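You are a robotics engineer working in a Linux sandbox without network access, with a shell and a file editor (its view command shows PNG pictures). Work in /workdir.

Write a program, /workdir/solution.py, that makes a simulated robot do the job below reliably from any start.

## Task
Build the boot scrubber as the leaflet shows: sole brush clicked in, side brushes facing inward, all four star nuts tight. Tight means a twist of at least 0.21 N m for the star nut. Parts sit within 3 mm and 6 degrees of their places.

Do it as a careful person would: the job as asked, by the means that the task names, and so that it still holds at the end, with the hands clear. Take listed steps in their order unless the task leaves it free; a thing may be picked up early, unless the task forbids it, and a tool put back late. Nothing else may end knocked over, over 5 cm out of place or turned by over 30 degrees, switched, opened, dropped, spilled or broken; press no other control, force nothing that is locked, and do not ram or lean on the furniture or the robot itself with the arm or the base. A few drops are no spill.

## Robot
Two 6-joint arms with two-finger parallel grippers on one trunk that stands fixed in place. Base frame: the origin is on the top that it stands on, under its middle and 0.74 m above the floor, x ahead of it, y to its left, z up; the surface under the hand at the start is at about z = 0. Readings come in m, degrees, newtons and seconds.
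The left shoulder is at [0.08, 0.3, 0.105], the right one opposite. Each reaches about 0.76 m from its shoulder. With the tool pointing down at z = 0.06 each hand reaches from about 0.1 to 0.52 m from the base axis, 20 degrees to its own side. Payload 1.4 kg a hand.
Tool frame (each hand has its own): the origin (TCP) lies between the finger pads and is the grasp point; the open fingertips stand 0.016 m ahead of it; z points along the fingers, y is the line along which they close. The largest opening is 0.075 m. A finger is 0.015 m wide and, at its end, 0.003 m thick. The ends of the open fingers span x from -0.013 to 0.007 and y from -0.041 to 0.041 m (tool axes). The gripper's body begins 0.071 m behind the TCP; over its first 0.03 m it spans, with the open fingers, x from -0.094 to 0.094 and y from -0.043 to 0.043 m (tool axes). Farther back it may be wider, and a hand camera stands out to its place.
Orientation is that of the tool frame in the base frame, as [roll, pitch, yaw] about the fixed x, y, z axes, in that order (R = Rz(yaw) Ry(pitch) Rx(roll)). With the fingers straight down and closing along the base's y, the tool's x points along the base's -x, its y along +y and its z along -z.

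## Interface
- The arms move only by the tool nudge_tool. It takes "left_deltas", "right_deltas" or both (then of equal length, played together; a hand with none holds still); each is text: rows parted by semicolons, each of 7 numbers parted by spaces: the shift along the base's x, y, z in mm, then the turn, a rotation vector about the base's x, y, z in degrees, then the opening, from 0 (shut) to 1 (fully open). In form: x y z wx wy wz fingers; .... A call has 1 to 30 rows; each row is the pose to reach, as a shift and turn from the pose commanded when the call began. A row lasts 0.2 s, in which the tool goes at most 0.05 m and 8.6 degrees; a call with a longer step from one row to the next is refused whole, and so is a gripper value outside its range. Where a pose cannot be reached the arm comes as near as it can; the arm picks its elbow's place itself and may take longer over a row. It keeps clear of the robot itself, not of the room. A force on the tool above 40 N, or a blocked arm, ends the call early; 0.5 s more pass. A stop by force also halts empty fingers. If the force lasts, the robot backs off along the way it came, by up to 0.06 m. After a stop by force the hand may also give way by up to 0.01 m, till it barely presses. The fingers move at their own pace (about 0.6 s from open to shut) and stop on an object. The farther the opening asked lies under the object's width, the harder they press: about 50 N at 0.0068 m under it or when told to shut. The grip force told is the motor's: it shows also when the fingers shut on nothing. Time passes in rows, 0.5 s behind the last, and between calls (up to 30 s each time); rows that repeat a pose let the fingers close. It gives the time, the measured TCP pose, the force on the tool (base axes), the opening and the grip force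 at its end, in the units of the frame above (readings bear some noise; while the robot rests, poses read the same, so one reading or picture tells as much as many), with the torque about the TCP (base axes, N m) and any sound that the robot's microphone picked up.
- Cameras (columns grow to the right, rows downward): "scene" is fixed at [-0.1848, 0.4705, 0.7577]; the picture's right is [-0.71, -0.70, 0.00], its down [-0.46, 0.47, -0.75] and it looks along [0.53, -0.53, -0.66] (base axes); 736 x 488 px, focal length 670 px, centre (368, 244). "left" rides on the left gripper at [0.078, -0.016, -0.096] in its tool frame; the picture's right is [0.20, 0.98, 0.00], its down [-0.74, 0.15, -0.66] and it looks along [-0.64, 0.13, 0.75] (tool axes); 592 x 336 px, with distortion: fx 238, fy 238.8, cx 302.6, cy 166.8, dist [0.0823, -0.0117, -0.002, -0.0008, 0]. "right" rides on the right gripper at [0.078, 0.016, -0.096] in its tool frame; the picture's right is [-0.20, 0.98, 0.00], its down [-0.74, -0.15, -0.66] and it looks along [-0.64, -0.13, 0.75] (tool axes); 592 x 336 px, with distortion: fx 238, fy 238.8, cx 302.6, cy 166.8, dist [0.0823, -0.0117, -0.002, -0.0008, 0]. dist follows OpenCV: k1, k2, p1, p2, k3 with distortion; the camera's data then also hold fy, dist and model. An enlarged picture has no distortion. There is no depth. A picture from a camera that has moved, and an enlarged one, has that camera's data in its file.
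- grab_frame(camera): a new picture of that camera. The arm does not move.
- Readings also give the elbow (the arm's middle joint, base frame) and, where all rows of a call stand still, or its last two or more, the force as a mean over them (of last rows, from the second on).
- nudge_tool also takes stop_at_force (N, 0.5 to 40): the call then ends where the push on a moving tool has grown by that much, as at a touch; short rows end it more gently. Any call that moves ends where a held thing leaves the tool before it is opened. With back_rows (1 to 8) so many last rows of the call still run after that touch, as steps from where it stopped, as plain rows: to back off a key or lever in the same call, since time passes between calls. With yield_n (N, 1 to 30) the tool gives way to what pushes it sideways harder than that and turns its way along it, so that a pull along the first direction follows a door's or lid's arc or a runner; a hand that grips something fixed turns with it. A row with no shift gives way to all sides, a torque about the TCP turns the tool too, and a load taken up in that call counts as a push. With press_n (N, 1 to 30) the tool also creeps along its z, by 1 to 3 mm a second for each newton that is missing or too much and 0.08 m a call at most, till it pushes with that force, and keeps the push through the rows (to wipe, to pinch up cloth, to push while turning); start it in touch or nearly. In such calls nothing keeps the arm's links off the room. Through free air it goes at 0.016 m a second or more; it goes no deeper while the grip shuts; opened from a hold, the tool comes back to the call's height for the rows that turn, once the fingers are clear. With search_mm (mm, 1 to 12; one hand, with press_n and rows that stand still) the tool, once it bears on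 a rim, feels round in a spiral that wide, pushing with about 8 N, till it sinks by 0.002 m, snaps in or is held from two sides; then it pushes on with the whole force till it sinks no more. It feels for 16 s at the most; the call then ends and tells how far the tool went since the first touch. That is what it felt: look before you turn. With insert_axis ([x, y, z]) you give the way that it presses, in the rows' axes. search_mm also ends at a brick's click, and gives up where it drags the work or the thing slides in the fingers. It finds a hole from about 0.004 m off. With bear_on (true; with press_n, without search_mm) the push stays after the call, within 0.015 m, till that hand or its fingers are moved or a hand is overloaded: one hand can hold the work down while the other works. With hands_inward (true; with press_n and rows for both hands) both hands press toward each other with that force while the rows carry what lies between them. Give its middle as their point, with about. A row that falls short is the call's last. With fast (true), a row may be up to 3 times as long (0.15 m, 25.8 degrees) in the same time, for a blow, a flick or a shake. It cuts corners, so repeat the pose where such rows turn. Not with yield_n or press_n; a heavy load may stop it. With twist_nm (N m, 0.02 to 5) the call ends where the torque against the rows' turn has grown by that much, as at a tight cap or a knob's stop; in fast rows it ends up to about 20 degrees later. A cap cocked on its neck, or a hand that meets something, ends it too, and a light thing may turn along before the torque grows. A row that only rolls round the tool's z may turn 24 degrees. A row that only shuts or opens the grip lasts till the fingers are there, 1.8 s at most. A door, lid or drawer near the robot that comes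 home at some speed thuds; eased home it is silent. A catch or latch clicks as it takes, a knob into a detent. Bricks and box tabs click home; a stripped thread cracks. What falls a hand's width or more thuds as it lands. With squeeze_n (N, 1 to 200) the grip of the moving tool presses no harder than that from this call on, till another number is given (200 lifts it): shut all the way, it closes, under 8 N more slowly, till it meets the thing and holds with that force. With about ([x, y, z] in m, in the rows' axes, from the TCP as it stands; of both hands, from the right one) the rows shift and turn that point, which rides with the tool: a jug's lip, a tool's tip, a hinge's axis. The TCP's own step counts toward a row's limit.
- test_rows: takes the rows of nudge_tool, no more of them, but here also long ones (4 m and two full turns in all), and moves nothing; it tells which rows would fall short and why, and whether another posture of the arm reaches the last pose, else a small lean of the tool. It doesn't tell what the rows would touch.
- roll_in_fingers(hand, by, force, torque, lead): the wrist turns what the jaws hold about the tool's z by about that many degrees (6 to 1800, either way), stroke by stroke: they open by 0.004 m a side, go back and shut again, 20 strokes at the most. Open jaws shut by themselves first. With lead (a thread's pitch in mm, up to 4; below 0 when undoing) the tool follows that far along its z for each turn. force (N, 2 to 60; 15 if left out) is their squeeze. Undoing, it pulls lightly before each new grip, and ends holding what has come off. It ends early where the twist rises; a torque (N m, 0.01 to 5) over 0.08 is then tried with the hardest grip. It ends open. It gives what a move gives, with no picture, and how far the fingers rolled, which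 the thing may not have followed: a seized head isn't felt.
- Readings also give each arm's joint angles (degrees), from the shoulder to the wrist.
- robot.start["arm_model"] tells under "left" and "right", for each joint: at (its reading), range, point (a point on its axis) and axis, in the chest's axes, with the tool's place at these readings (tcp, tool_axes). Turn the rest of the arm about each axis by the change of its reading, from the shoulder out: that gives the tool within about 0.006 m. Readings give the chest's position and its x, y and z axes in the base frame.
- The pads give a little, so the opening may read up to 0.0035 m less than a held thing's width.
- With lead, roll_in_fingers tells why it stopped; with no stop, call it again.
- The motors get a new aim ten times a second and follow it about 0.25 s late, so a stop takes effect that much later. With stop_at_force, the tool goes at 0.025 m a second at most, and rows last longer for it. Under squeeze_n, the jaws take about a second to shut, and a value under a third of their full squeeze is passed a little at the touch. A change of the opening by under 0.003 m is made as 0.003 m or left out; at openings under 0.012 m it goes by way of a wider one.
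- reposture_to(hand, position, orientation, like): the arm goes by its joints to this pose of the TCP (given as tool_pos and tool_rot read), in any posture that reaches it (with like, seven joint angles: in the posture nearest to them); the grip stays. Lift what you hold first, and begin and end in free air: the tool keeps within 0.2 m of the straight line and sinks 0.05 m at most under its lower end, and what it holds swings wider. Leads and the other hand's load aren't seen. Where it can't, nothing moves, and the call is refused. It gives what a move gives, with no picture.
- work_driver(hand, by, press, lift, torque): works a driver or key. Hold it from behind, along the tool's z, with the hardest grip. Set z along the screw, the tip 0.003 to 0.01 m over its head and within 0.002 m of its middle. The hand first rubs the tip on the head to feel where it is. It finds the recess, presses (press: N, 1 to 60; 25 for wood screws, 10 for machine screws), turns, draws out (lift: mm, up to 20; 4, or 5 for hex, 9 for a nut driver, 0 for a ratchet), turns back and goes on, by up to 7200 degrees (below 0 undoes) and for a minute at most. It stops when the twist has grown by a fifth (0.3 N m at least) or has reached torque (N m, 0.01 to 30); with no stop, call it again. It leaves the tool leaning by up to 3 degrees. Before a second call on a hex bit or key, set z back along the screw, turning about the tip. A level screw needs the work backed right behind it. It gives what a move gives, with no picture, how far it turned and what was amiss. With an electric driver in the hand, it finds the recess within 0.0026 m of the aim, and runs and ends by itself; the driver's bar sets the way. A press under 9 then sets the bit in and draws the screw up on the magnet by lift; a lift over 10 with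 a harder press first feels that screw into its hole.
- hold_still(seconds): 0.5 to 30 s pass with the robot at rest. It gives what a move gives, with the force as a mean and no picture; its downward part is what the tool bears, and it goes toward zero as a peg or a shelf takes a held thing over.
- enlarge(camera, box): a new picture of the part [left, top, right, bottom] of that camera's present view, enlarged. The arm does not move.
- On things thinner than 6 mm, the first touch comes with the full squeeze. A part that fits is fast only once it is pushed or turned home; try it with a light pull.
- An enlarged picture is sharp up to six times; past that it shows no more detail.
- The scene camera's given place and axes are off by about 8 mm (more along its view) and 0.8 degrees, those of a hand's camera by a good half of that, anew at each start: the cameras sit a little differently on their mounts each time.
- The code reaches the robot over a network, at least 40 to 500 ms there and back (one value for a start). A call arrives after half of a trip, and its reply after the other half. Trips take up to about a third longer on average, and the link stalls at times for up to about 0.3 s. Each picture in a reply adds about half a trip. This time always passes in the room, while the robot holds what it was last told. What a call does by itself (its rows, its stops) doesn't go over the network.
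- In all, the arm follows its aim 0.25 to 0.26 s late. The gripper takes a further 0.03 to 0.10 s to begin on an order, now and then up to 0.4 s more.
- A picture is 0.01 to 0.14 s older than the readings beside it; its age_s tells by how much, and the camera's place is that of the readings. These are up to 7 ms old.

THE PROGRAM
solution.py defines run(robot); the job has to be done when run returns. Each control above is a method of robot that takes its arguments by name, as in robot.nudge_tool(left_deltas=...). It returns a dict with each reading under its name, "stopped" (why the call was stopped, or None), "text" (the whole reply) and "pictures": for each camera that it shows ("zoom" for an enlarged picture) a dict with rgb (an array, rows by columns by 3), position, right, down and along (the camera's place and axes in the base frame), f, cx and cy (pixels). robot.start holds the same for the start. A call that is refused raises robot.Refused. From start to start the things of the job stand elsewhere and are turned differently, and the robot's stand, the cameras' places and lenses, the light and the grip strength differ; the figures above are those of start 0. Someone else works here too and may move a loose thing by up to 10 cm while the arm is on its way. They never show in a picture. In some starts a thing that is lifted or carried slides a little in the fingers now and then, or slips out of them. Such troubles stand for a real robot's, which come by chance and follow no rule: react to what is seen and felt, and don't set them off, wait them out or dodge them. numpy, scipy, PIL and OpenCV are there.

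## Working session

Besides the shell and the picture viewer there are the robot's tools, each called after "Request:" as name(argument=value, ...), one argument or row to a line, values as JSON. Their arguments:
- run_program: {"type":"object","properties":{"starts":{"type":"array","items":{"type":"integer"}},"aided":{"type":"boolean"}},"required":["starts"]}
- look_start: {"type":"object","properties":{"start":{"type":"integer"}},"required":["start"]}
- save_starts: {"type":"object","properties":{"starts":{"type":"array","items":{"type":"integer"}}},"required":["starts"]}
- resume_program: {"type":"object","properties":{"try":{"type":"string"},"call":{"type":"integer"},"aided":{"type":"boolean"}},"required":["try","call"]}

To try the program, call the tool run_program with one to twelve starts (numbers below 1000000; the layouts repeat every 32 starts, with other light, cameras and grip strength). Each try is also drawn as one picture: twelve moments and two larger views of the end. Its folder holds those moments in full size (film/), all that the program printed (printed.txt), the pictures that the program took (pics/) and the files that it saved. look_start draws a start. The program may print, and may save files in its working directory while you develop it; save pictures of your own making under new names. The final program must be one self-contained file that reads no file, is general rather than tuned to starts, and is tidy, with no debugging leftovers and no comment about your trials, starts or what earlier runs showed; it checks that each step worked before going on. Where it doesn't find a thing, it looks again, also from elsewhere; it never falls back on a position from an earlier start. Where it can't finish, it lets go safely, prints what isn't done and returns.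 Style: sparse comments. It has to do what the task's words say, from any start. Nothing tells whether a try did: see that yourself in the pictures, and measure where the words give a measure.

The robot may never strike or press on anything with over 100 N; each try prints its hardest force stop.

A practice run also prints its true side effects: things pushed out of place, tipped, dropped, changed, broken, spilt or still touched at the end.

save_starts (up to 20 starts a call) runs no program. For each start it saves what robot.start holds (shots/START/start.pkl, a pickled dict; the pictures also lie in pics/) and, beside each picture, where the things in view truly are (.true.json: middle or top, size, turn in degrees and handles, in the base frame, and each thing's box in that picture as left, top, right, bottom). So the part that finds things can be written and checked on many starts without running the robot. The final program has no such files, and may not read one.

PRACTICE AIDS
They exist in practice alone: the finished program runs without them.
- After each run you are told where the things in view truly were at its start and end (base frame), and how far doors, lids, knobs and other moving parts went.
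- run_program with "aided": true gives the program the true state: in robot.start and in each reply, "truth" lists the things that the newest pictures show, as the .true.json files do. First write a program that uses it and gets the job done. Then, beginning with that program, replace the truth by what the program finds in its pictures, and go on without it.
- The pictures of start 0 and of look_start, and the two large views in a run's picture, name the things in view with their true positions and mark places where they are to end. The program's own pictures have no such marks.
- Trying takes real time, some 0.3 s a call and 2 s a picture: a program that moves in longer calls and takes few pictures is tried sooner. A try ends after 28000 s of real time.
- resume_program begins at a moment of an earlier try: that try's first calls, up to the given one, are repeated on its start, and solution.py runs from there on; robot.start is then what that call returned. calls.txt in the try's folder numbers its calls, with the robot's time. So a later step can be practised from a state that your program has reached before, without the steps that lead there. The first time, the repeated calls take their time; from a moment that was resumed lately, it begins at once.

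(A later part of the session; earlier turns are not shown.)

View /workdir/runs/004_start0/pics/001_zoom.png

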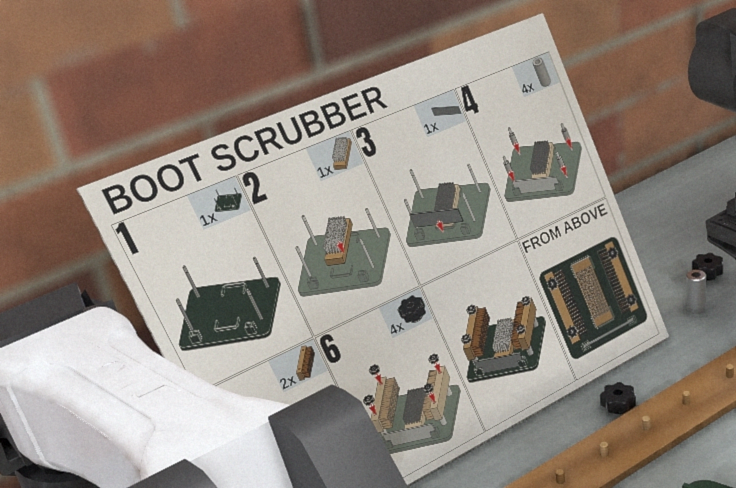

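View /workdir/runs/004_start0/pics/006_zoom.png

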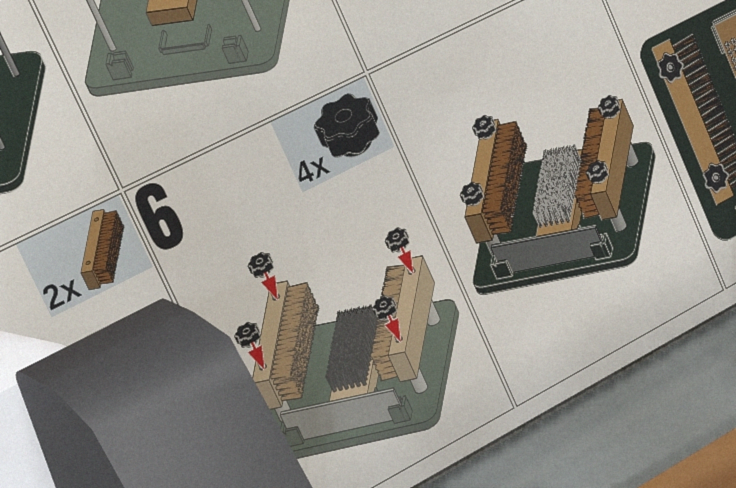

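View /workdir/runs/004_start0/pics/007_zoom.png

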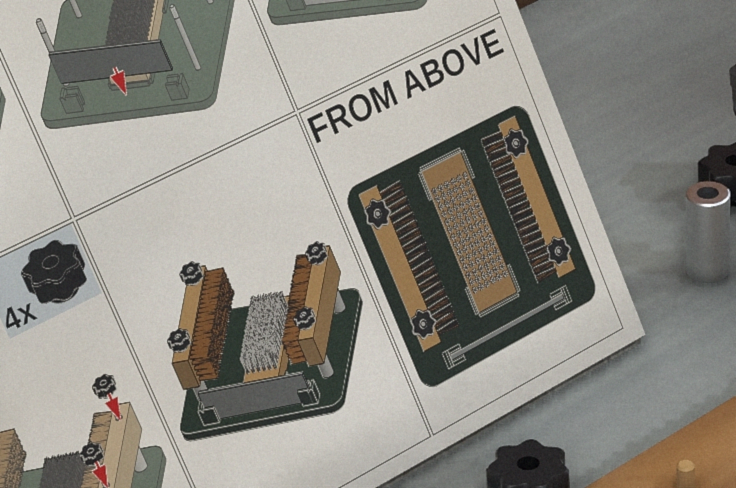

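View /workdir/runs/004_start0/pics/008_zoom.png

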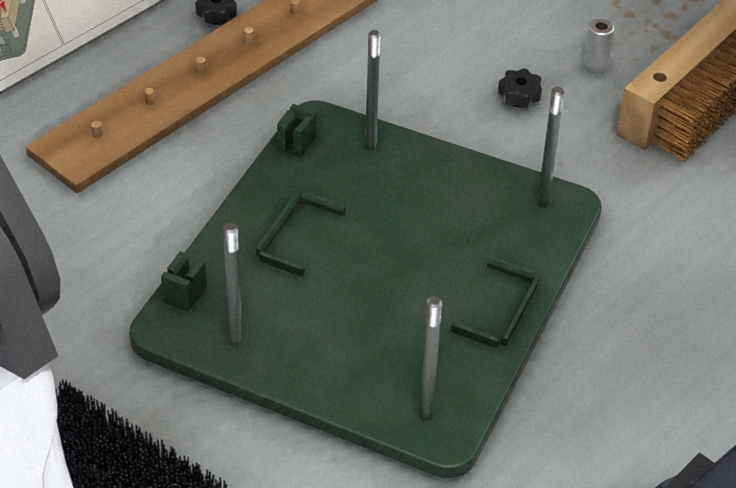

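View /workdir/runs/004_start0/film.png

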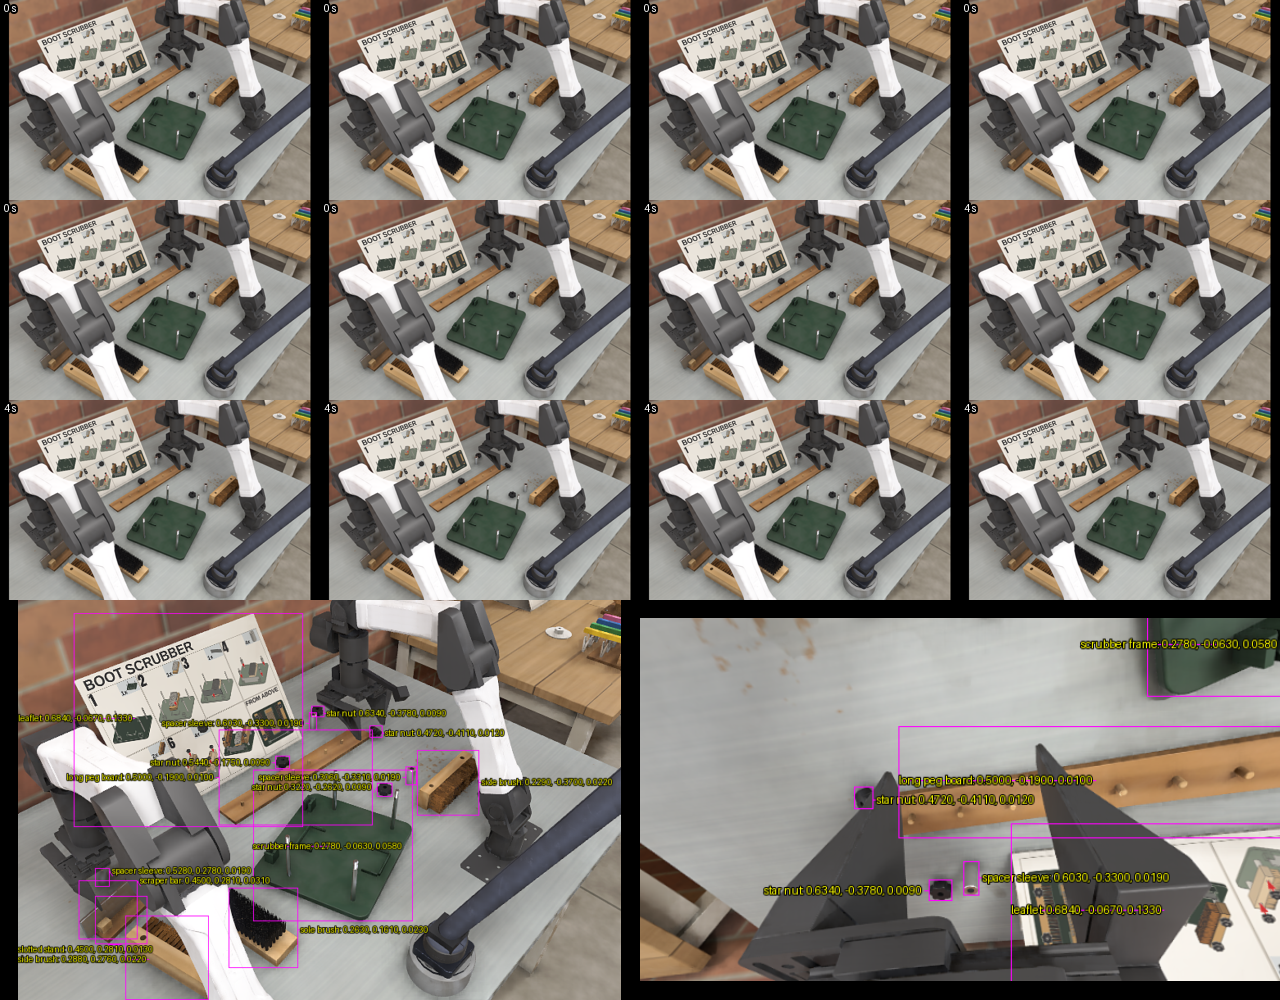

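```bash
mkdir -p /workdir/dev/v; cd /workdir; cat > dev/layouts.py <<'E'
import json,numpy as np,cv2,pickle
def things(s):
    return json.load(open(f'/workdir/shots/{s}/pics/000_scene.true.json'))['things']
if __name__=='__main__':
  tiles=[]
  for s in range(32):
    im=np.full((250,400,3),255,np.uint8)
    def P(x,y): return (int(200-y*320),int(235-x*320))
    for t in things(s):
        c=np.array(t['centre'][:2]);a=np.radians(t['yaw']);R=np.array([[np.cos(a),-np.sin(a)],[np.sin(a),np.cos(a)]])
        h=np.array(t['size'][:2])/2
        col={'scrubber frame':(0,120,0),'side brush':(0,120,220),'scraper bar':(120,120,120),'spacer sleeve':(255,0,0),'sole brush':(0,0,0),'star nut':(0,0,255)}.get(t['name'],(150,200,200))
        if t['name'] in('spacer sleeve','star nut'):
            cv2.circle(im,P(*c),int(h[0]*320),col,-1 if t['tilt']<5 else 1)
            if t['tilt']>5 or t['foot_top_z'][0]>0.003: cv2.circle(im,P(*c),9,col,1)
        else:
            pts=np.array([P(*(c+R@(h*k))) for k in ([1,1],[1,-1],[-1,-1],[-1,1])])
            cv2.polylines(im,[pts],True,col,1)
            cv2.line(im,P(*c),P(*(c+R@np.array([h[0],0]))),col,1)
    for y in(.3,-.3): cv2.circle(im,P(.06,y),10,(0,0,0),1)
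    cv2.putText(im,str(s),(5,15),0,.5,(0,0,0))
    cv2.rectangle(im,(0,0),(399,249),(0,0,0))
    tiles.append(im)
  for k in range(2):
    cv2.imwrite(f'/workdir/dev/v/lay{k}.png',np.vstack([np.hstack(tiles[k*16+i*4:k*16+i*4+4]) for i in range(4)]))
  for k in range(2):
    T=[cv2.resize(pickle.load(open(f'/workdir/shots/{s}/start.pkl','rb'))['pictures']['scene']['rgb'][:,:,::-1],(460,305),interpolation=cv2.INTER_AREA) for s in range(k*16,k*16+16)]
    cv2.imwrite(f'/workdir/dev/v/sc{k}.png',np.vstack([np.hstack(T[i*4:i*4+4]) for i in range(4)]))
  for s in range(32):
    T=things(s)
    print(s,len(T),[(t['name'],t['centre'],t['tilt']) for t in T if (t['tilt']>3 or (t['foot_top_z'][0]>0.002 and t['name']!='scraper bar'))])
  import collections
  print(collections.Counter((t['name'],tuple(t['size'])) for s in range(32) for t in things(s)))
E
python3 dev/layouts.py
```

```text
0 16 [('star nut', [0.472, -0.411, 0.012], 41)]
1 16 [('spacer sleeve', [0.509, -0.26, 0.028], 0)]
2 16 [('spacer sleeve', [0.521, -0.22, 0.028], 0), ('star nut', [0.478, 0.0, 0.018], 0)]
3 16 []
4 16 [('star nut', [0.324, -0.163, 0.018], 0)]
5 14 []
6 16 []
7 16 [('star nut', [0.455, -0.127, 0.014], 90), ('star nut', [0.523, -0.282, 0.018], 0)]
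8 16 []
9 15 [('star nut', [0.517, 0.062, 0.018], 0)]
10 16 [('star nut', [0.504, -0.191, 0.018], 0)]
11 16 [('spacer sleeve', [0.49, -0.228, 0.028], 0), ('spacer sleeve', [0.524, -0.305, 0.028], 0), ('star nut', [0.478, -0.409, 0.013], 46)]
12 15 [('spacer sleeve', [0.46, -0.084, 0.028], 0)]
13 16 [('star nut', [0.487, -0.044, 0.018], 0)]
14 16 []
15 16 [('star nut', [0.447, -0.316, 0.014], 90)]
16 16 []
17 15 []
18 16 [('spacer sleeve', [0.456, 0.059, 0.028], 0), ('star nut', [0.432, -0.008, 0.018], 0)]
19 16 [('spacer sleeve', [0.446, -0.229, 0.008], 90), ('star nut', [0.482, -0.074, 0.018], 0)]
20 15 [('spacer sleeve', [0.502, 0.057, 0.028], 0)]
21 16 [('spacer sleeve', [0.425, -0.127, 0.028], 0)]
22 16 []
23 14 [('star nut', [0.54, -0.065, 0.01], 9)]
24 16 []
25 16 [('spacer sleeve', [0.479, -0.019, 0.028], 0), ('spacer sleeve', [0.477, -0.101, 0.028], 0)]
26 16 [('spacer sleeve', [0.492, 0.205, 0.028], 0)]
27 16 []
28 16 [('spacer sleeve', [0.508, -0.153, 0.028], 0), ('star nut', [0.533, 0.088, 0.01], 9)]
29 16 [('spacer sleeve', [0.536, 0.111, 0.028], 0), ('star nut', [0.484, 0.194, 0.018], 0), ('star nut', [0.53, 0.28, 0.018], 0)]
30 16 [('spacer sleeve', [0.482, -0.413, 0.028], 0), ('spacer sleeve', [0.555, -0.435, 0.008], 90)]
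31 16 [('spacer sleeve', [0.442, 0.089, 0.008], 90)]
Counter({('spacer sleeve', (0.018, 0.018, 0.038)): 125, ('star nut', (0.03, 0.03, 0.018)): 125, ('side brush', (0.052, 0.176, 0.044)): 63, ('scrubber frame', (0.25, 0.225, 0.115)): 32, ('scraper bar', (0.16, 0.005, 0.045)): 32, ('sole brush', (0.054, 0.16, 0.046)): 32, ('slotted stand', (0.13, 0.06, 0.025)): 32, ('long peg board', (0.42, 0.055, 0.02)): 32, ('leaflet', (0.42, 0.193, 0.265)): 31})
```

View /workdir/dev/v/lay0.png

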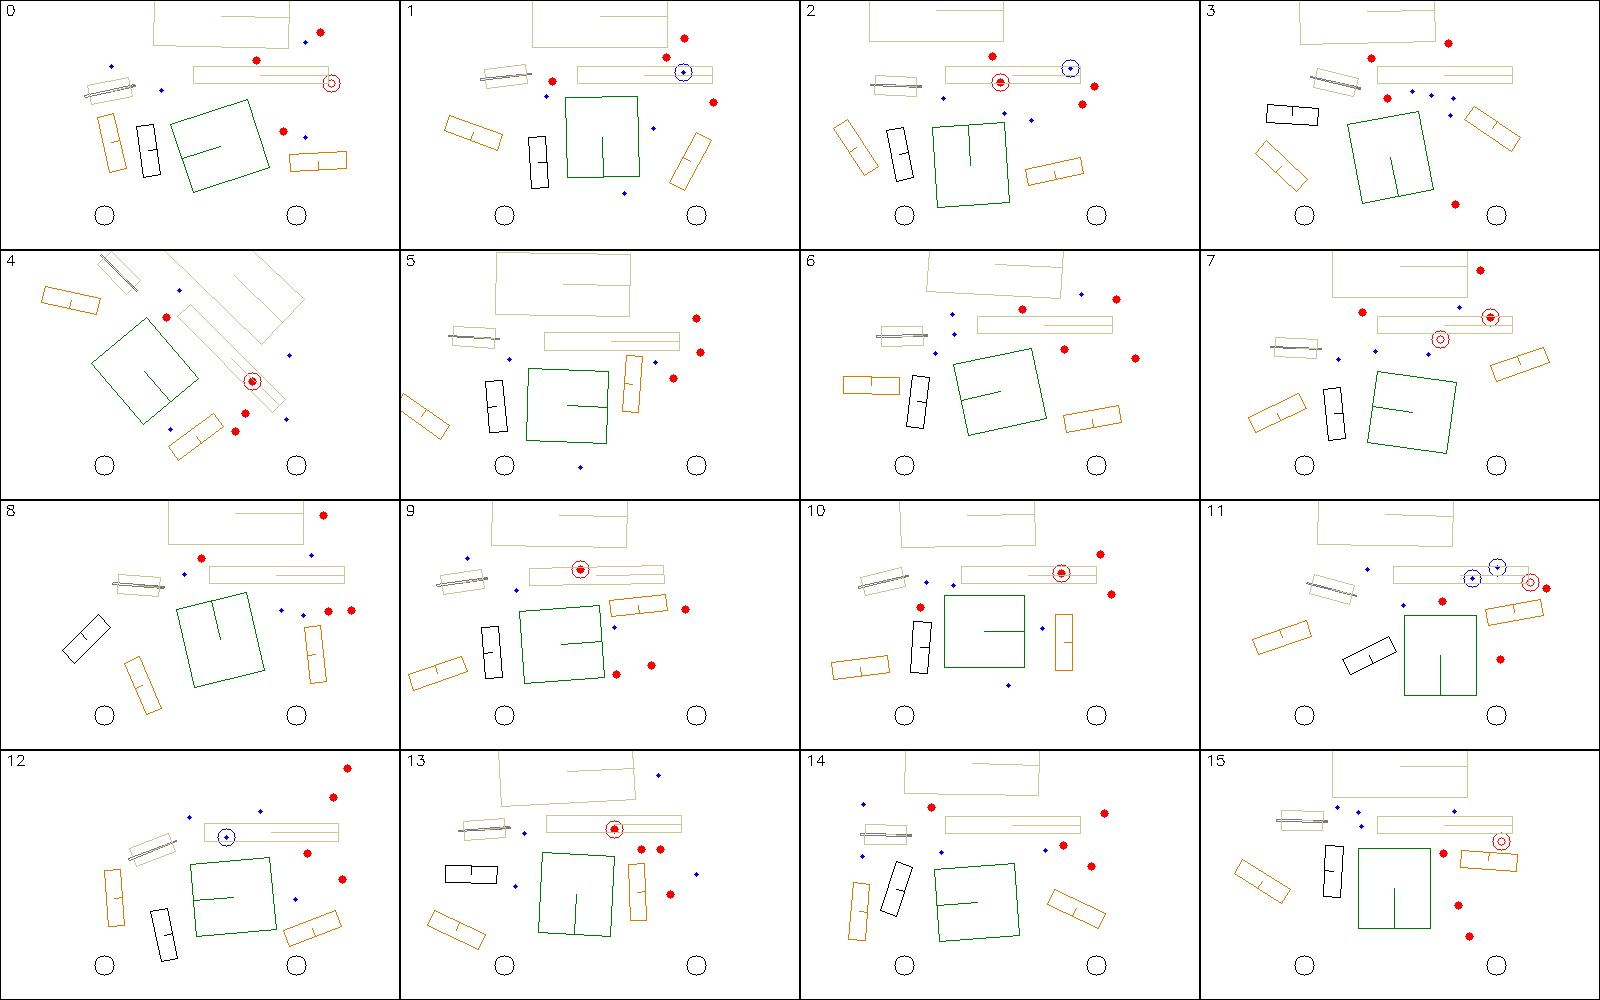

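View /workdir/dev/v/lay1.png

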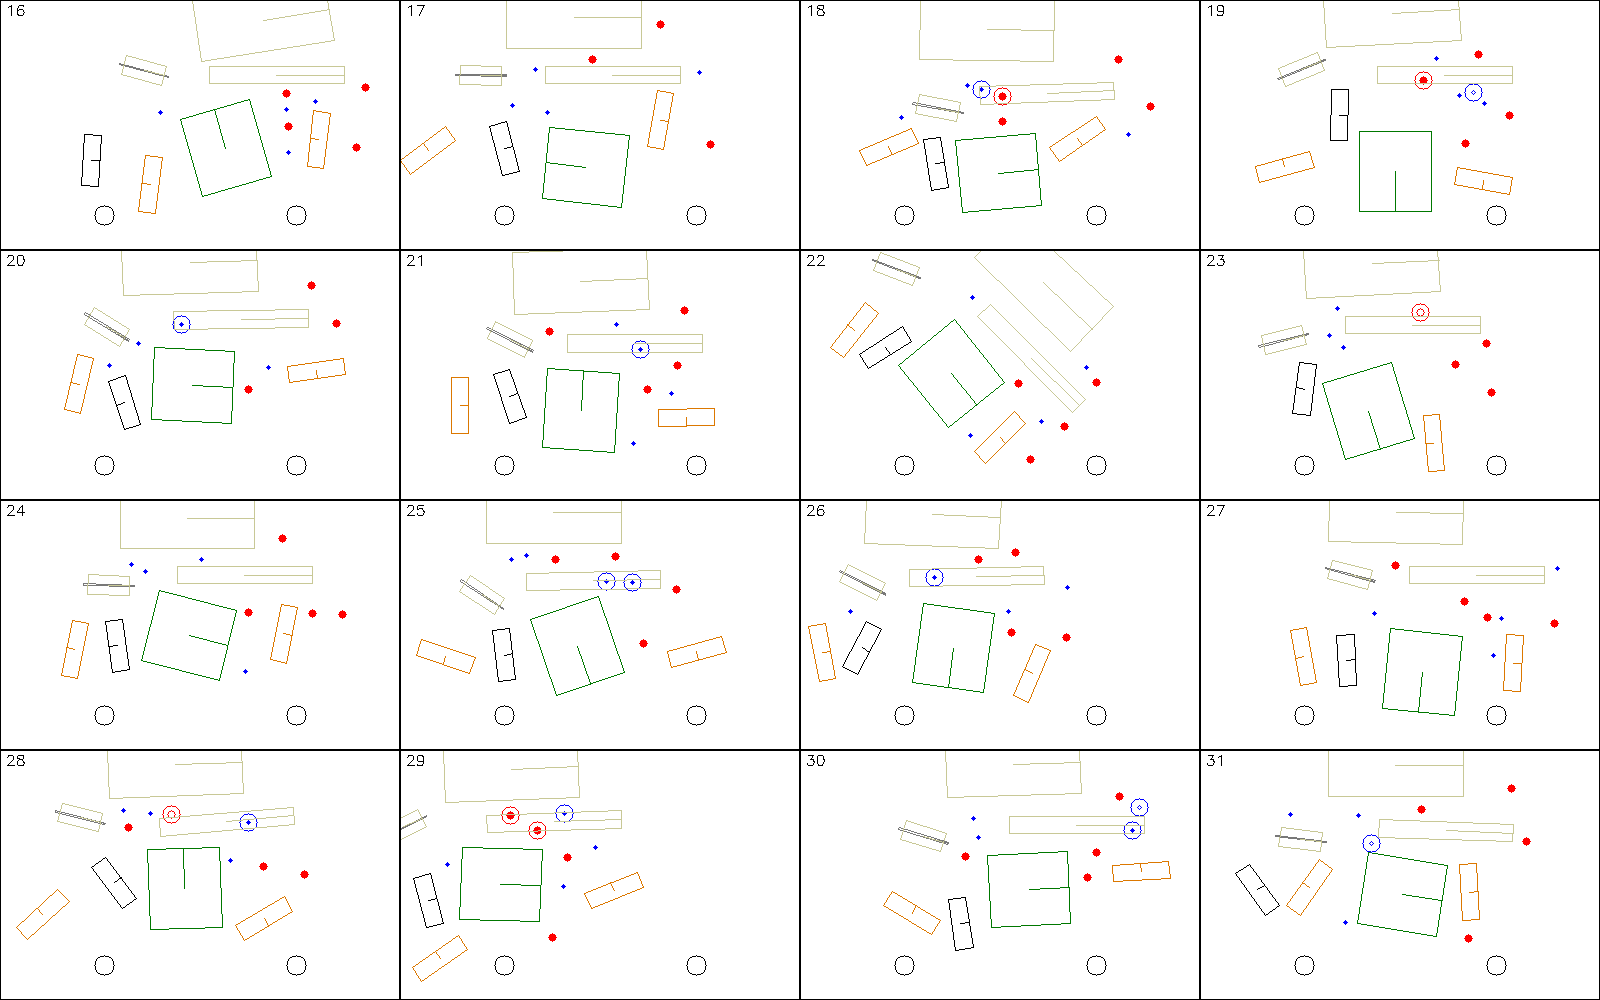

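View /workdir/dev/v/sc0.png

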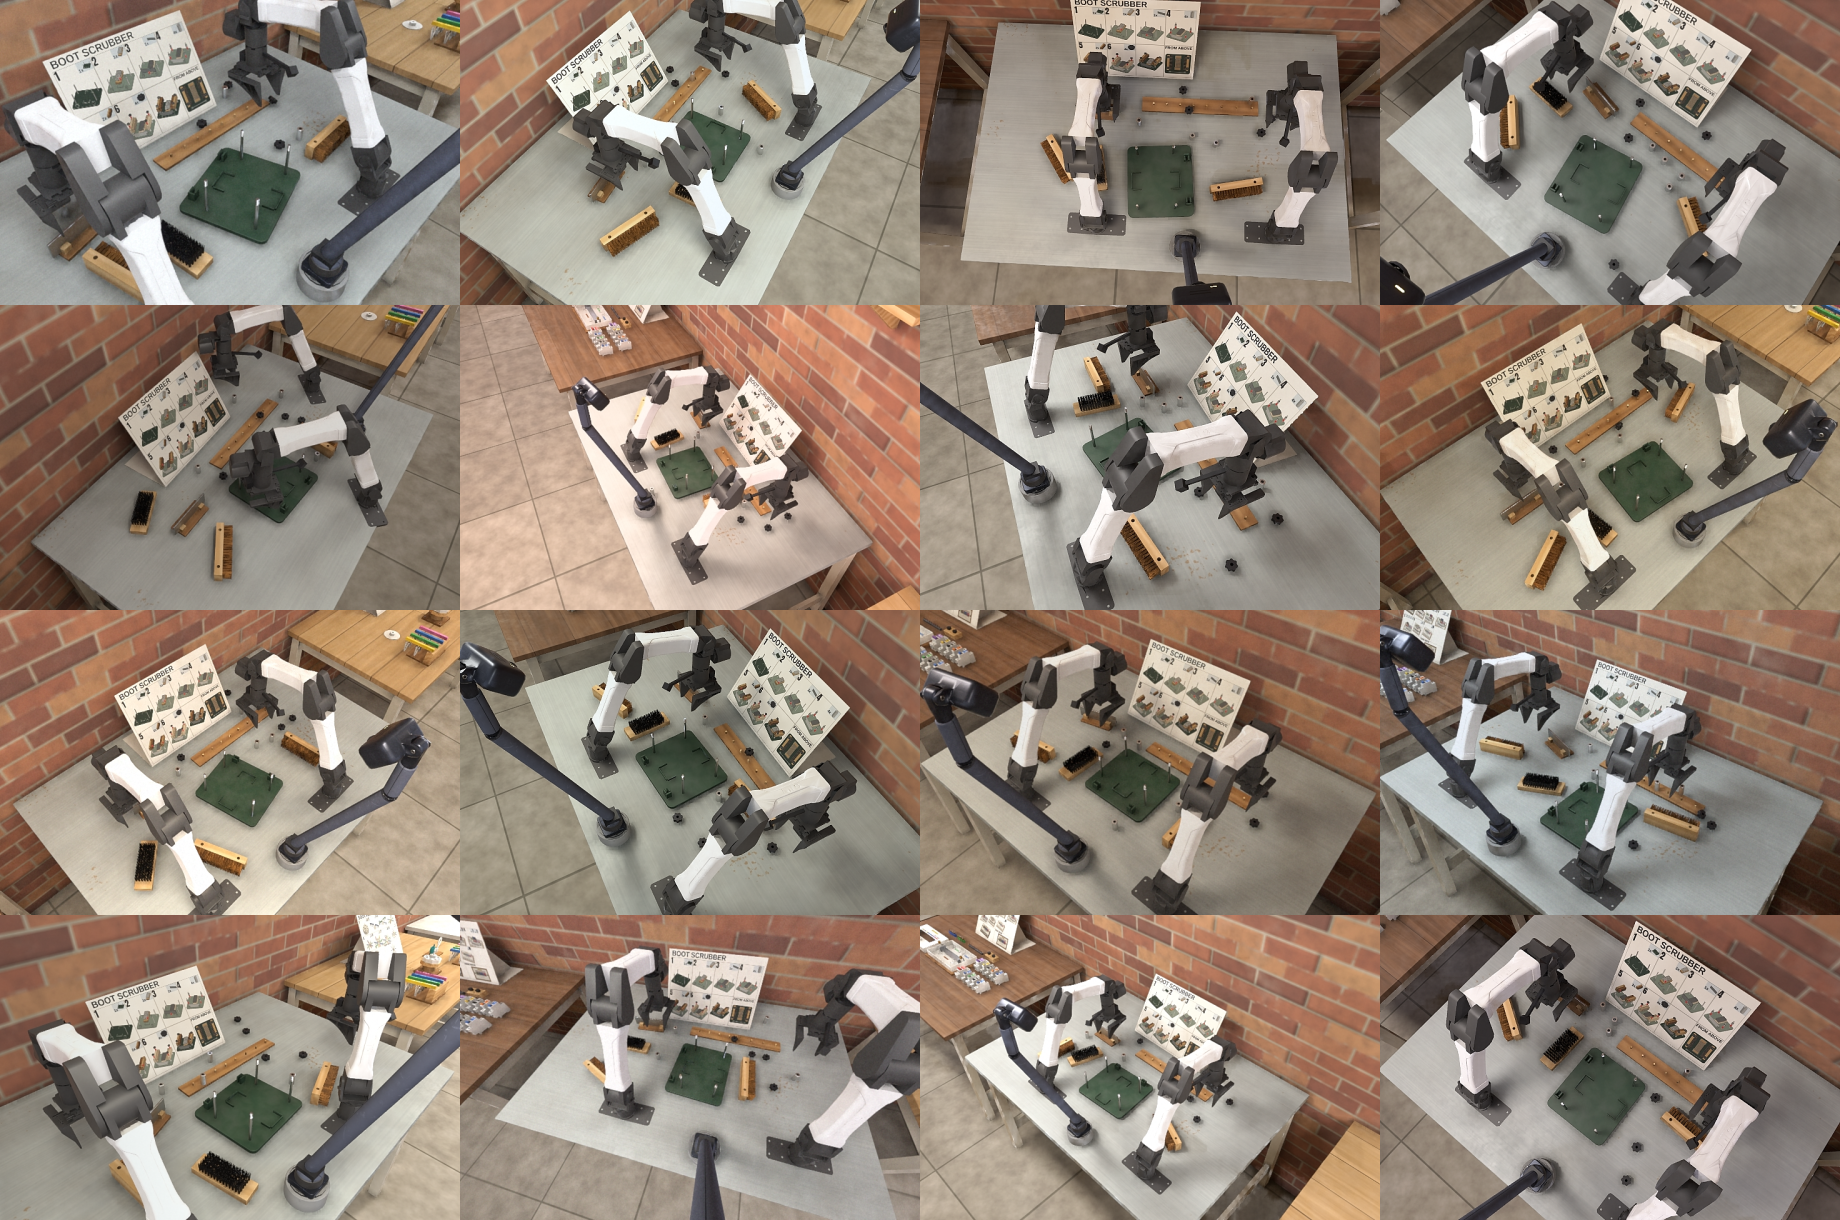

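View /workdir/dev/v/sc1.png

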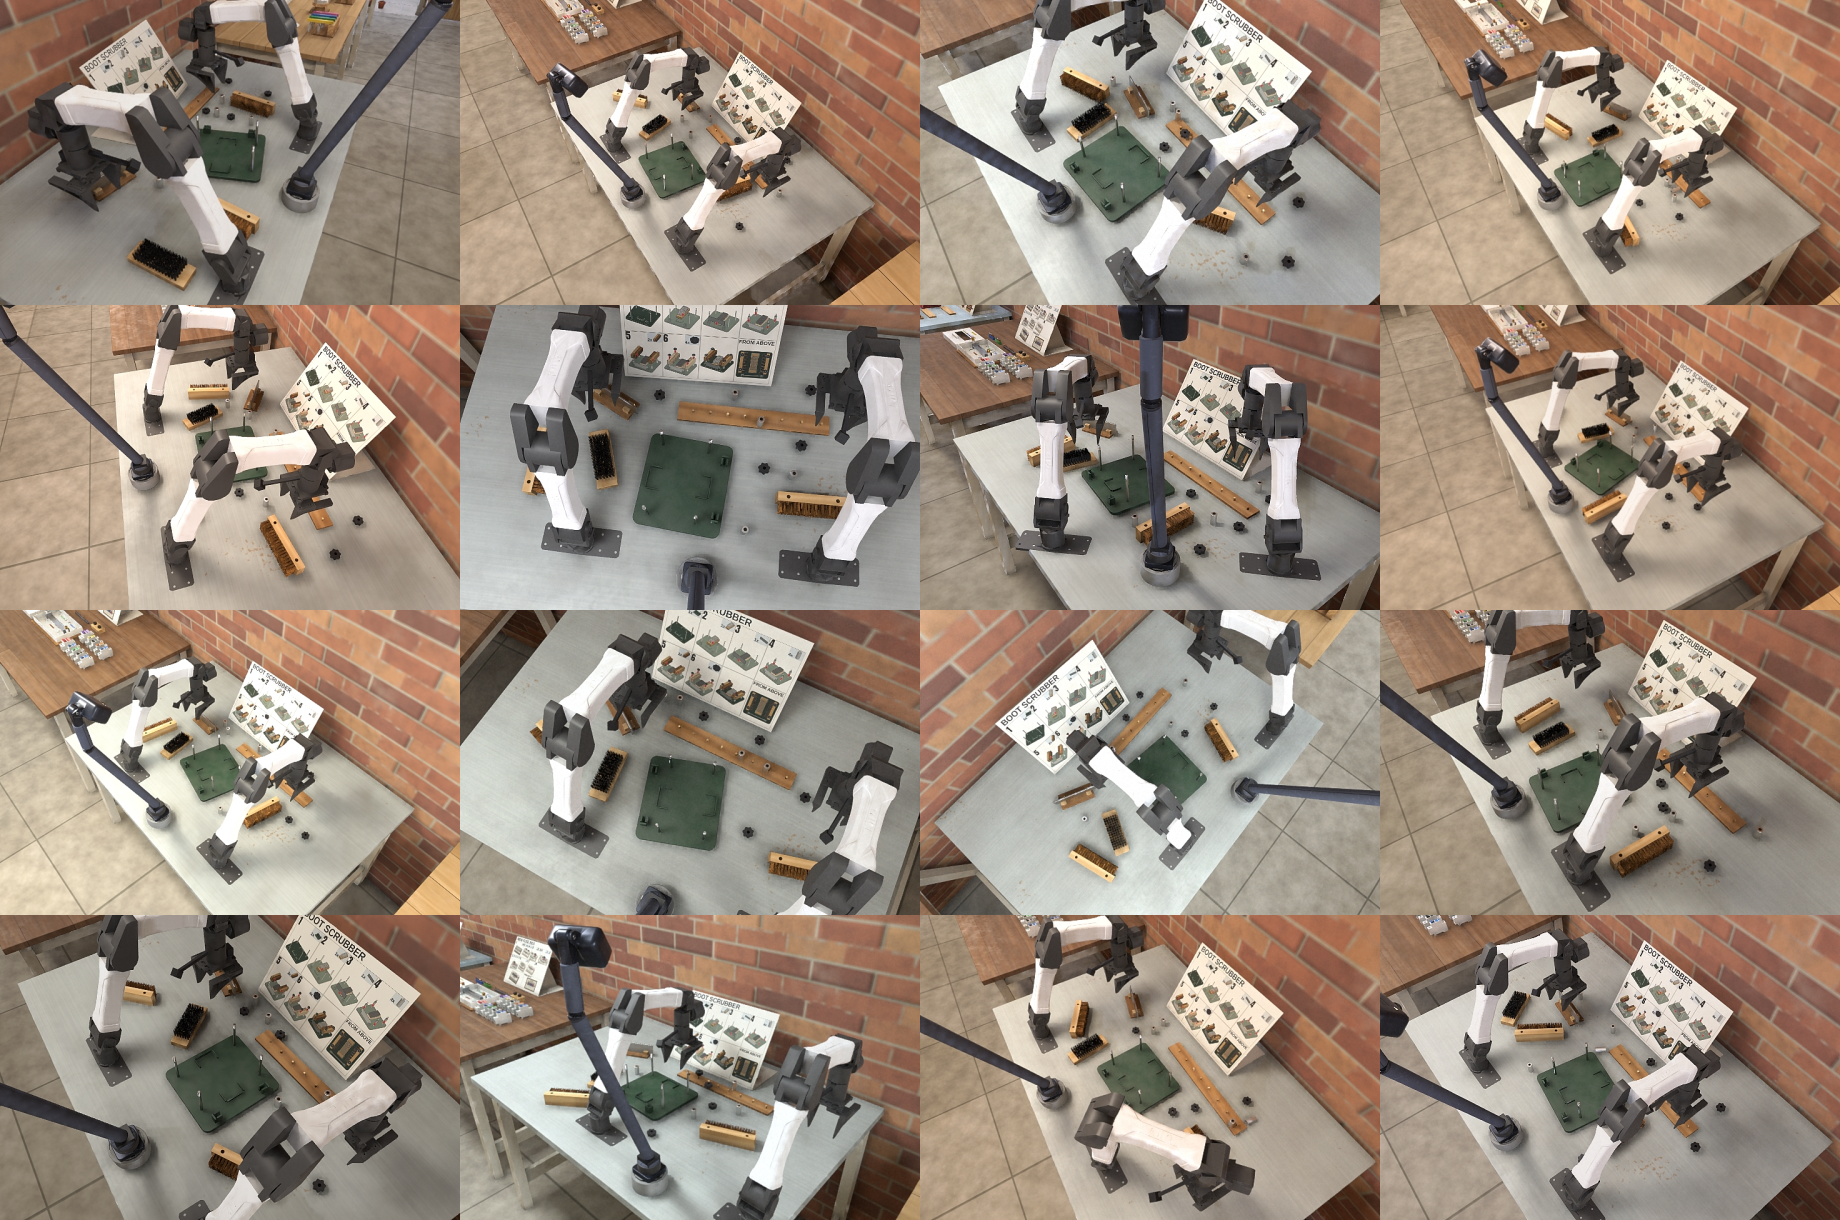

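```bash
cd /workdir
python3 - <<'E'
import sys; sys.path.insert(0,'/workdir/dev')
from layouts import things
import pickle
for s in (4,12,22,29):
    d=pickle.load(open(f'/workdir/shots/{s}/start.pkl','rb'))
    print(s,d['left_tool_pos'],d['right_tool_pos'],[(t['name'][:10],t['centre'][:2],t['yaw']) for t in things(s)])
E
cat > solution.py <<'E'
import numpy as np, time, pickle
from scipy.spatial.transform import Rotation as Rot
def run(robot):
    def show(r):
        print(r['text']); print({k:list(v) if k=='pictures' else v for k,v in r.items() if k in('pictures','stopped')}, [k for k in r]); print()
    print(robot.start.get('truth'))
    t=time.time()
    r=robot.nudge_tool(right_deltas="0 0 40 0 0 0 1; 0 0 80 0 0 0 1; 0 0 120 0 0 0 1", left_deltas="0 0 40 0 0 0 1; 0 0 80 0 0 0 1; 0 0 120 0 0 0 1"); show(r); print(time.time()-t)
    t=time.time()
    r=robot.hold_still(seconds=1); show(r); print(time.time()-t)
    t=time.time()
    r=robot.test_rows(right_deltas="-100 200 0 0 0 0 1; 400 0 0 0 0 0 1"); show(r); print(time.time()-t)
    t=time.time()
    r=robot.reposture_to(hand='right',position=[0.28,-0.1,0.22],orientation=[180,0,180]); show(r); print(time.time()-t)
    t=time.time()
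    r=robot.grab_frame(camera='right'); show(r); print(time.time()-t)
    print(r.get('truth'))
    t=time.time()
    r=robot.enlarge(camera='right',box=[0,0,592,336]); show(r); print(time.time()-t)
    print({k:v for k,v in r['pictures']['zoom'].items() if k!='rgb'},r['pictures']['zoom']['rgb'].shape)
    r=robot.enlarge(camera='right',box=[200,50,400,200]); show(r)
    print({k:v for k,v in r['pictures']['zoom'].items() if k!='rgb'},r['pictures']['zoom']['rgb'].shape)
    r=robot.enlarge(camera='scene',box=[300,20,520,200]); show(r)
    r=robot.nudge_tool(right_deltas="0 0 0 0 0 0 0"); show(r)
    r=robot.grab_frame(camera='right'); show(r)
E
```

```text
4 [0.3977, 0.2948, 0.1157] [0.3974, -0.2952, 0.1207] [('scrubber f', [0.356, 0.172], -140.0), ('side brush', [0.577, 0.403], 168.0), ('side brush', [0.151, 0.011], -143.0), ('scraper ba', [0.663, 0.253], -135.0), ('spacer sle', [0.172, 0.091], 63.0), ('spacer sle', [0.608, 0.064], 170.0), ('spacer sle', [0.406, -0.279], -102.0), ('spacer sle', [0.206, -0.27], -19.0), ('sole brush', [0.812, 0.203], 164.0), ('star nut', [0.224, -0.143], -20.0), ('star nut', [0.524, 0.106], 21.0), ('star nut', [0.324, -0.163], -7.0), ('star nut', [0.166, -0.111], -74.0), ('long peg b', [0.396, -0.099], -135.0), ('slotted st', [0.663, 0.253], -135.0), ('leaflet', [0.655, -0.107], -134.0)]
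12 [0.3981, 0.295, 0.1161] [0.1814, -0.5304, 0.1199] [('scrubber f', [0.275, -0.104], 95.0), ('side brush', [0.271, 0.267], -86.0), ('side brush', [0.177, -0.351], -159.0), ('scraper ba', [0.421, 0.148], -69.0), ('spacer sle', [0.267, -0.297], 4.0), ('spacer sle', [0.522, 0.034], 26.0), ('spacer sle', [0.46, -0.084], -35.0), ('spacer sle', [0.542, -0.188], 172.0), ('sole brush', [0.156, 0.112], -78.0), ('star nut', [0.677, -0.462], -175.0), ('star nut', [0.412, -0.335], 104.0), ('star nut', [0.585, -0.418], 103.0), ('star nut', [0.329, -0.444], 124.0), ('slotted st', [0.421, 0.148], -69.0), ('long peg b', [0.476, -0.224], -90.0)]
22 [0.3984, 0.2936, 0.1292] [0.3895, -0.2195, 0.1246] [('scrubber f', [0.348, 0.152], -141.0), ('side brush', [0.484, 0.455], 52.0), ('side brush', [0.149, 0.0], -135.0), ('scraper ba', [0.675, 0.324], -111.0), ('spacer sle', [0.156, 0.091], 130.0), ('spacer sle', [0.586, 0.086], 28.0), ('spacer sle', [0.368, -0.269], 72.0), ('spacer sle', [0.198, -0.13], 128.0), ('sole brush', [0.429, 0.357], -147.0), ('star nut', [0.316, -0.058], 122.0), ('star nut', [0.079, -0.096], -62.0), ('star nut', [0.183, -0.202], 31.0), ('star nut', [0.319, -0.301], 122.0), ('long peg b', [0.396, -0.099], -135.0), ('leaflet', [0.633, -0.137], -134.0), ('slotted st', [0.675, 0.324], -111.0)]
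29 [0.3978, 0.2945, 0.1158] [0.3979, -0.2954, 0.1209] [('scrubber f', [0.314, 0.31], -92.0), ('side brush', [0.083, 0.5], 35.0), ('side brush', [0.296, -0.044], 22.0), ('scraper ba', [0.494, 0.615], -65.0), ('spacer sle', [0.377, 0.478], -113.0), ('spacer sle', [0.43, 0.013], 172.0), ('spacer sle', [0.309, 0.113], -120.0), ('spacer sle', [0.536, 0.111], -11.0), ('sole brush', [0.264, 0.536], -75.0), ('star nut', [0.397, 0.102], -32.0), ('star nut', [0.484, 0.194], 153.0), ('star nut', [0.147, 0.149], -119.0), ('star nut', [0.53, 0.28], -157.0), ('long peg b', [0.51, 0.143], -88.0), ('leaflet', [0.674, 0.277], -88.0), ('slotted st', [0.494, 0.615], -65.0)]
```

Request:
run_program(
  starts=[0],
  aided=true,
)

```text
start 0: the program crashed; ended at 3 s after 4 calls; force stops 0; side effects: none; picture: runs/005_start0/film.png
truly, at the start (base frame, m): scrubber frame middle [0.278, -0.063, 0.058], turned 108.0 degrees; side brush middle [0.288, 0.276, 0.022], turned -77.0 degrees; side brush middle [0.229, -0.37, 0.022], turned -177.0 degrees; scraper bar middle [0.45, 0.281, 0.031], turned -78.0 degrees; spacer sleeve middle [0.528, 0.278, 0.019], turned 0.0 degrees; spacer sleeve middle [0.452, 0.12, 0.019], turned -143.0 degrees; spacer sleeve middle [0.306, -0.331, 0.019], turned -34.0 degrees; spacer sleeve middle [0.603, -0.33, 0.019], turned 88.0 degrees; sole brush middle [0.263, 0.161, 0.023], turned -82.0 degrees; star nut middle [0.544, -0.175, 0.009], turned 171.0 degrees; star nut middle [0.634, -0.378, 0.009], turned 60.0 degrees; star nut middle [0.322, -0.262, 0.009], turned 54.0 degrees; star nut middle [0.472, -0.411, 0.012], turned 101.0 degrees; slotted stand middle [0.45, 0.281, 0.013], turned -78.0 degrees; long peg board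 middle [0.5, -0.19, 0.01], turned -90.0 degrees; leaflet middle [0.684, -0.067, 0.133], turned -91.0 degrees
truly, at the end (base frame, m): scrubber frame middle [0.278, -0.063, 0.058], turned 108.0 degrees; side brush middle [0.288, 0.276, 0.022], turned -77.0 degrees; side brush middle [0.229, -0.37, 0.022], turned -177.0 degrees; scraper bar middle [0.45, 0.281, 0.031], turned -78.0 degrees; spacer sleeve middle [0.528, 0.278, 0.019], turned 0.0 degrees; spacer sleeve middle [0.452, 0.12, 0.019], turned -143.0 degrees; spacer sleeve middle [0.306, -0.331, 0.019], turned -34.0 degrees; spacer sleeve middle [0.603, -0.33, 0.019], turned 88.0 degrees; sole brush middle [0.263, 0.161, 0.023], turned -82.0 degrees; star nut middle [0.544, -0.175, 0.009], turned 171.0 degrees; star nut middle [0.634, -0.378, 0.009], turned 60.0 degrees; star nut middle [0.322, -0.262, 0.009], turned 54.0 degrees; star nut middle [0.472, -0.411, 0.012], turned 101.0 degrees; slotted stand middle [0.45, 0.281, 0.013], turned -78.0 degrees; long peg board middle [0.5, -0.19, 0.01], turned -90.0 degrees; leaflet middle [0.684, -0.067, 0.133], turned -91.0 degrees
_finger_force', 'right_joint angles', 'right_elbow', 'right hand out of reach, approached as far as the arm can', "left joints allow a turn about the tool's z of", "right joints allow a turn about the tool's z of", 'chest position', 'chest axes', 'truth', 'pictures']

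0.5684459209442139
time_s: 2.5
left_tool_pos: [0.3918, 0.2941, 0.1474]
left_tool_rot: [-179.3, -1.4, -179.8]
left_ft_force: [-2.1, -0.2, -0.9]
left_mean force: [-1.79, -0.05, -0.72]
left_ft_torque: [0.02, -0.06, -0.03]
left_gripper_width: 0.0749
left_finger_force: 0.1
left_joint angles: [0.6, 25.3, 0.0, 68.7, 87.4, 89.3, 0.7]
left_elbow: [0.193, 0.299, 0.3439]
right_tool_pos: [0.4043, -0.2946, 0.1475]
right_tool_rot: [179.4, 1.1, 179.8]
right_ft_force: [-1.6, -0.1, -1.0]
right_mean force: [-2.21, 0.19, -1.6]
right_ft_torque: [0.07, -0.12, 0.01]
right_gripper_width: 0.0749
right_finger_force: 0.1
right_joint angles: [0.5, 26.0, 0.0, 67.2, 85.7, 89.5, 0.8]
right_elbow: [0.1961, -0.299, 0.3421]
chest position: [-0.0001, 0.0001, 0.1051]
chest axes: [[1.0, 0.0, 0.0], [0.0, 1.0, 0.0], [0.0, 0.0, 1.0]]
{'stopped': None, 'pictures': []} ['stopped', 'text', 'time_s', 'left_tool_pos', 'left_tool_rot', 'left_ft_force', 'left_mean force', 'left_ft_torque', 'left_gripper_width', 'left_finger_force', 'left_joint angles', 'left_elbow', 'right_tool_pos', 'right_tool_rot', 'right_ft_force', 'right_mean force', 'right_ft_torque', 'right_gripper_width', 'right_finger_force', 'right_joint angles', 'right_elbow', 'chest position', 'chest axes', 'truth', 'pictures']

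0.9173507690429688
right hand would fall short: row 2 (row 2: joint 4 at its end (1 is at the shoulder); short by 0.465 m and 0.0 degrees; no clear posture reaches the last pose from here)
{'stopped': None, 'pictures': []} ['stopped', 'text', 'right hand would fall short', 'truth', 'pictures']

0.22582316398620605
Traceback (most recent call last):
  File "solution.py", line 14, in run
    r=robot.reposture_to(hand='right',position=[0.28,-0.1,0.22],orientation=[180,0,180]); show(r); print(time.time()-t)
Refused: it found no way there; nothing moved
```

```bash
cd /workdir; sed -n 2,30p runs/005_start0/printed.txt | cut -c1-400
```

```text
time_s: 0.8
left_tool_pos: [0.3913, 0.2938, 0.1473]
left_tool_rot: [-179.3, -1.5, -179.9]
left_ft_force: [-2.5, -0.4, -2.0]
left_ft_torque: [0.01, -0.01, 0.03]
left_gripper_width: 0.0749
left_finger_force: 0.1
left_joint angles: [0.6, 25.4, 0.0, 68.7, 87.5, 89.3, 0.7]
left_elbow: [0.193, 0.299, 0.3439]
left hand out of reach, approached as far as the arm can: row 1 (row 1: joint 4 at its end (1 is at the shoulder); short by 0.01 m and 0.0 degrees)
right_tool_pos: [0.4038, -0.2939, 0.1471]
right_tool_rot: [179.4, 1.0, 179.9]
right_ft_force: [-4.0, 0.2, -2.5]
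right_ft_torque: [0.01, -0.13, 0.03]
right_gripper_width: 0.0749
right_finger_force: 0.1
right_joint angles: [0.6, 26.0, 0.0, 67.3, 85.8, 89.4, 0.8]
right_elbow: [0.196, -0.2979, 0.342]
right hand out of reach, approached as far as the arm can: row 1 (row 1: joint 4 at its end (1 is at the shoulder); short by 0.011 m and 0.0 degrees)
left joints allow a turn about the tool's z of: [120.0, -120.0]
right joints allow a turn about the tool's z of: [120.0, -120.0]
chest position: [-0.0001, 0.0001, 0.1051]
chest axes: [[1.0, 0.0, 0.0], [0.0, 1.0, 0.0], [0.0, 0.0, 1.0]]
{'stopped': None, 'pictures': []} ['stopped', 'text', 'time_s', 'left_tool_pos', 'left_tool_rot', 'left_ft_force', 'left_ft_torque', 'left_gripper_width', 'left_finger_force', 'left_joint angles', 'left_elbow', 'left hand out of reach, approached as far as the arm can', 'right_tool_pos', 'right_tool_rot', 'right_ft_force', 'right_ft_torque', 'right_gripper_width', 'right_finger_force', 'right_join

0.5684459209442139
time_s: 2.5
left_tool_pos: [0.3918, 0.2941, 0.1474]
left_tool_rot: [-179.3, -1.4, -179.8]
```

```bash
cd /workdir; cat > dev/kin0.py <<'E'
import numpy as np,pickle
from scipy.spatial.transform import Rotation as Rot
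np.set_printoptions(precision=4,suppress=True,linewidth=200)
def fk(m,q):
    R=np.eye(3);t=np.zeros(3);pts=[];axs=[]
    for j in range(7):
        a=np.array(m['axis'][j]);p=np.array(m['point'][j])
        pts.append(R@p+t);axs.append(R@a)
        if not a.any(): continue
        Rj=Rot.from_rotvec(a/np.linalg.norm(a)*np.radians(q[j]-m['at'][j])).as_matrix()
        t=t+R@(p-Rj@p);R=R@Rj
    return R@np.array(m['tcp'])+t+[0,0,.105],R@np.array(m['tool_axes']).T,np.array(pts)+[0,0,.105],np.array(axs)
for s in (0,1,12):
  d=pickle.load(open(f'/workdir/shots/{s}/start.pkl','rb'))
  for h in('left','right'):
    m=d['arm_model'][h]
    p,R,pts,axs=fk(m,[0,0,0,90,0,90,0])
    print(h,p,R.ravel());
    if s==0: print(np.hstack([pts,axs]))
d=pickle.load(open(f'/workdir/shots/0/start.pkl','rb'));m=d['arm_model']['left']
print(fk(m,[0.6, 25.4, 0.0, 68.7, 87.5, 89.3, 0.7])[0],fk(d['arm_model']['right'],[0.6, 26.0, 0.0, 67.3, 85.8, 89.4, 0.8])[0])
E
python3 dev/kin0.py
```

```text
left [0.5653 0.3    0.385 ] [-0.      0.      1.      0.0001  1.     -0.     -1.      0.      0.    ]
[[ 0.06    0.3     0.0641  0.      0.     -1.    ]
 [ 0.08    0.3     0.105   0.      1.      0.    ]
 [ 0.08    0.3     0.105   0.      0.      0.    ]
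 [ 0.08    0.3     0.369   0.      1.     -0.    ]
 [ 0.325   0.3     0.429   0.      1.      0.    ]
 [ 0.399   0.3     0.4686 -0.     -0.      1.    ]
 [ 0.4342  0.3     0.429  -1.      0.     -0.    ]]
right [ 0.5653 -0.3     0.3849] [-0.0002  0.0001  1.     -0.      1.     -0.0001 -1.     -0.     -0.0001]
[[ 0.06   -0.3     0.0641  0.      0.      1.    ]
 [ 0.08   -0.3     0.105   0.0001  1.      0.    ]
 [ 0.08   -0.3     0.105   0.      0.      0.    ]
 [ 0.08   -0.3     0.369   0.0001  1.      0.    ]
 [ 0.325  -0.3     0.429   0.0001  1.      0.    ]
 [ 0.399  -0.3     0.4685 -0.0001 -0.     -1.    ]
 [ 0.4343 -0.3     0.4289  1.     -0.0001 -0.0001]]
left [0.5653 0.3    0.385 ] [-0.      0.0002  1.     -0.      1.     -0.0001 -1.     -0.     -0.0001]
right [ 0.5653 -0.3     0.385 ] [ 0.     -0.      1.     -0.0001  1.      0.     -1.     -0.0001 -0.    ]
left [0.5653 0.2999 0.385 ] [-0.      0.      1.     -0.      1.     -0.     -1.     -0.0001 -0.    ]
right [ 0.5653 -0.2999  0.3849] [ 0.0001 -0.0001  1.0001 -0.0001  1.      0.0001 -1.      0.      0.0001]
[0.3911 0.294  0.1469] [ 0.4035 -0.294   0.1472]
```

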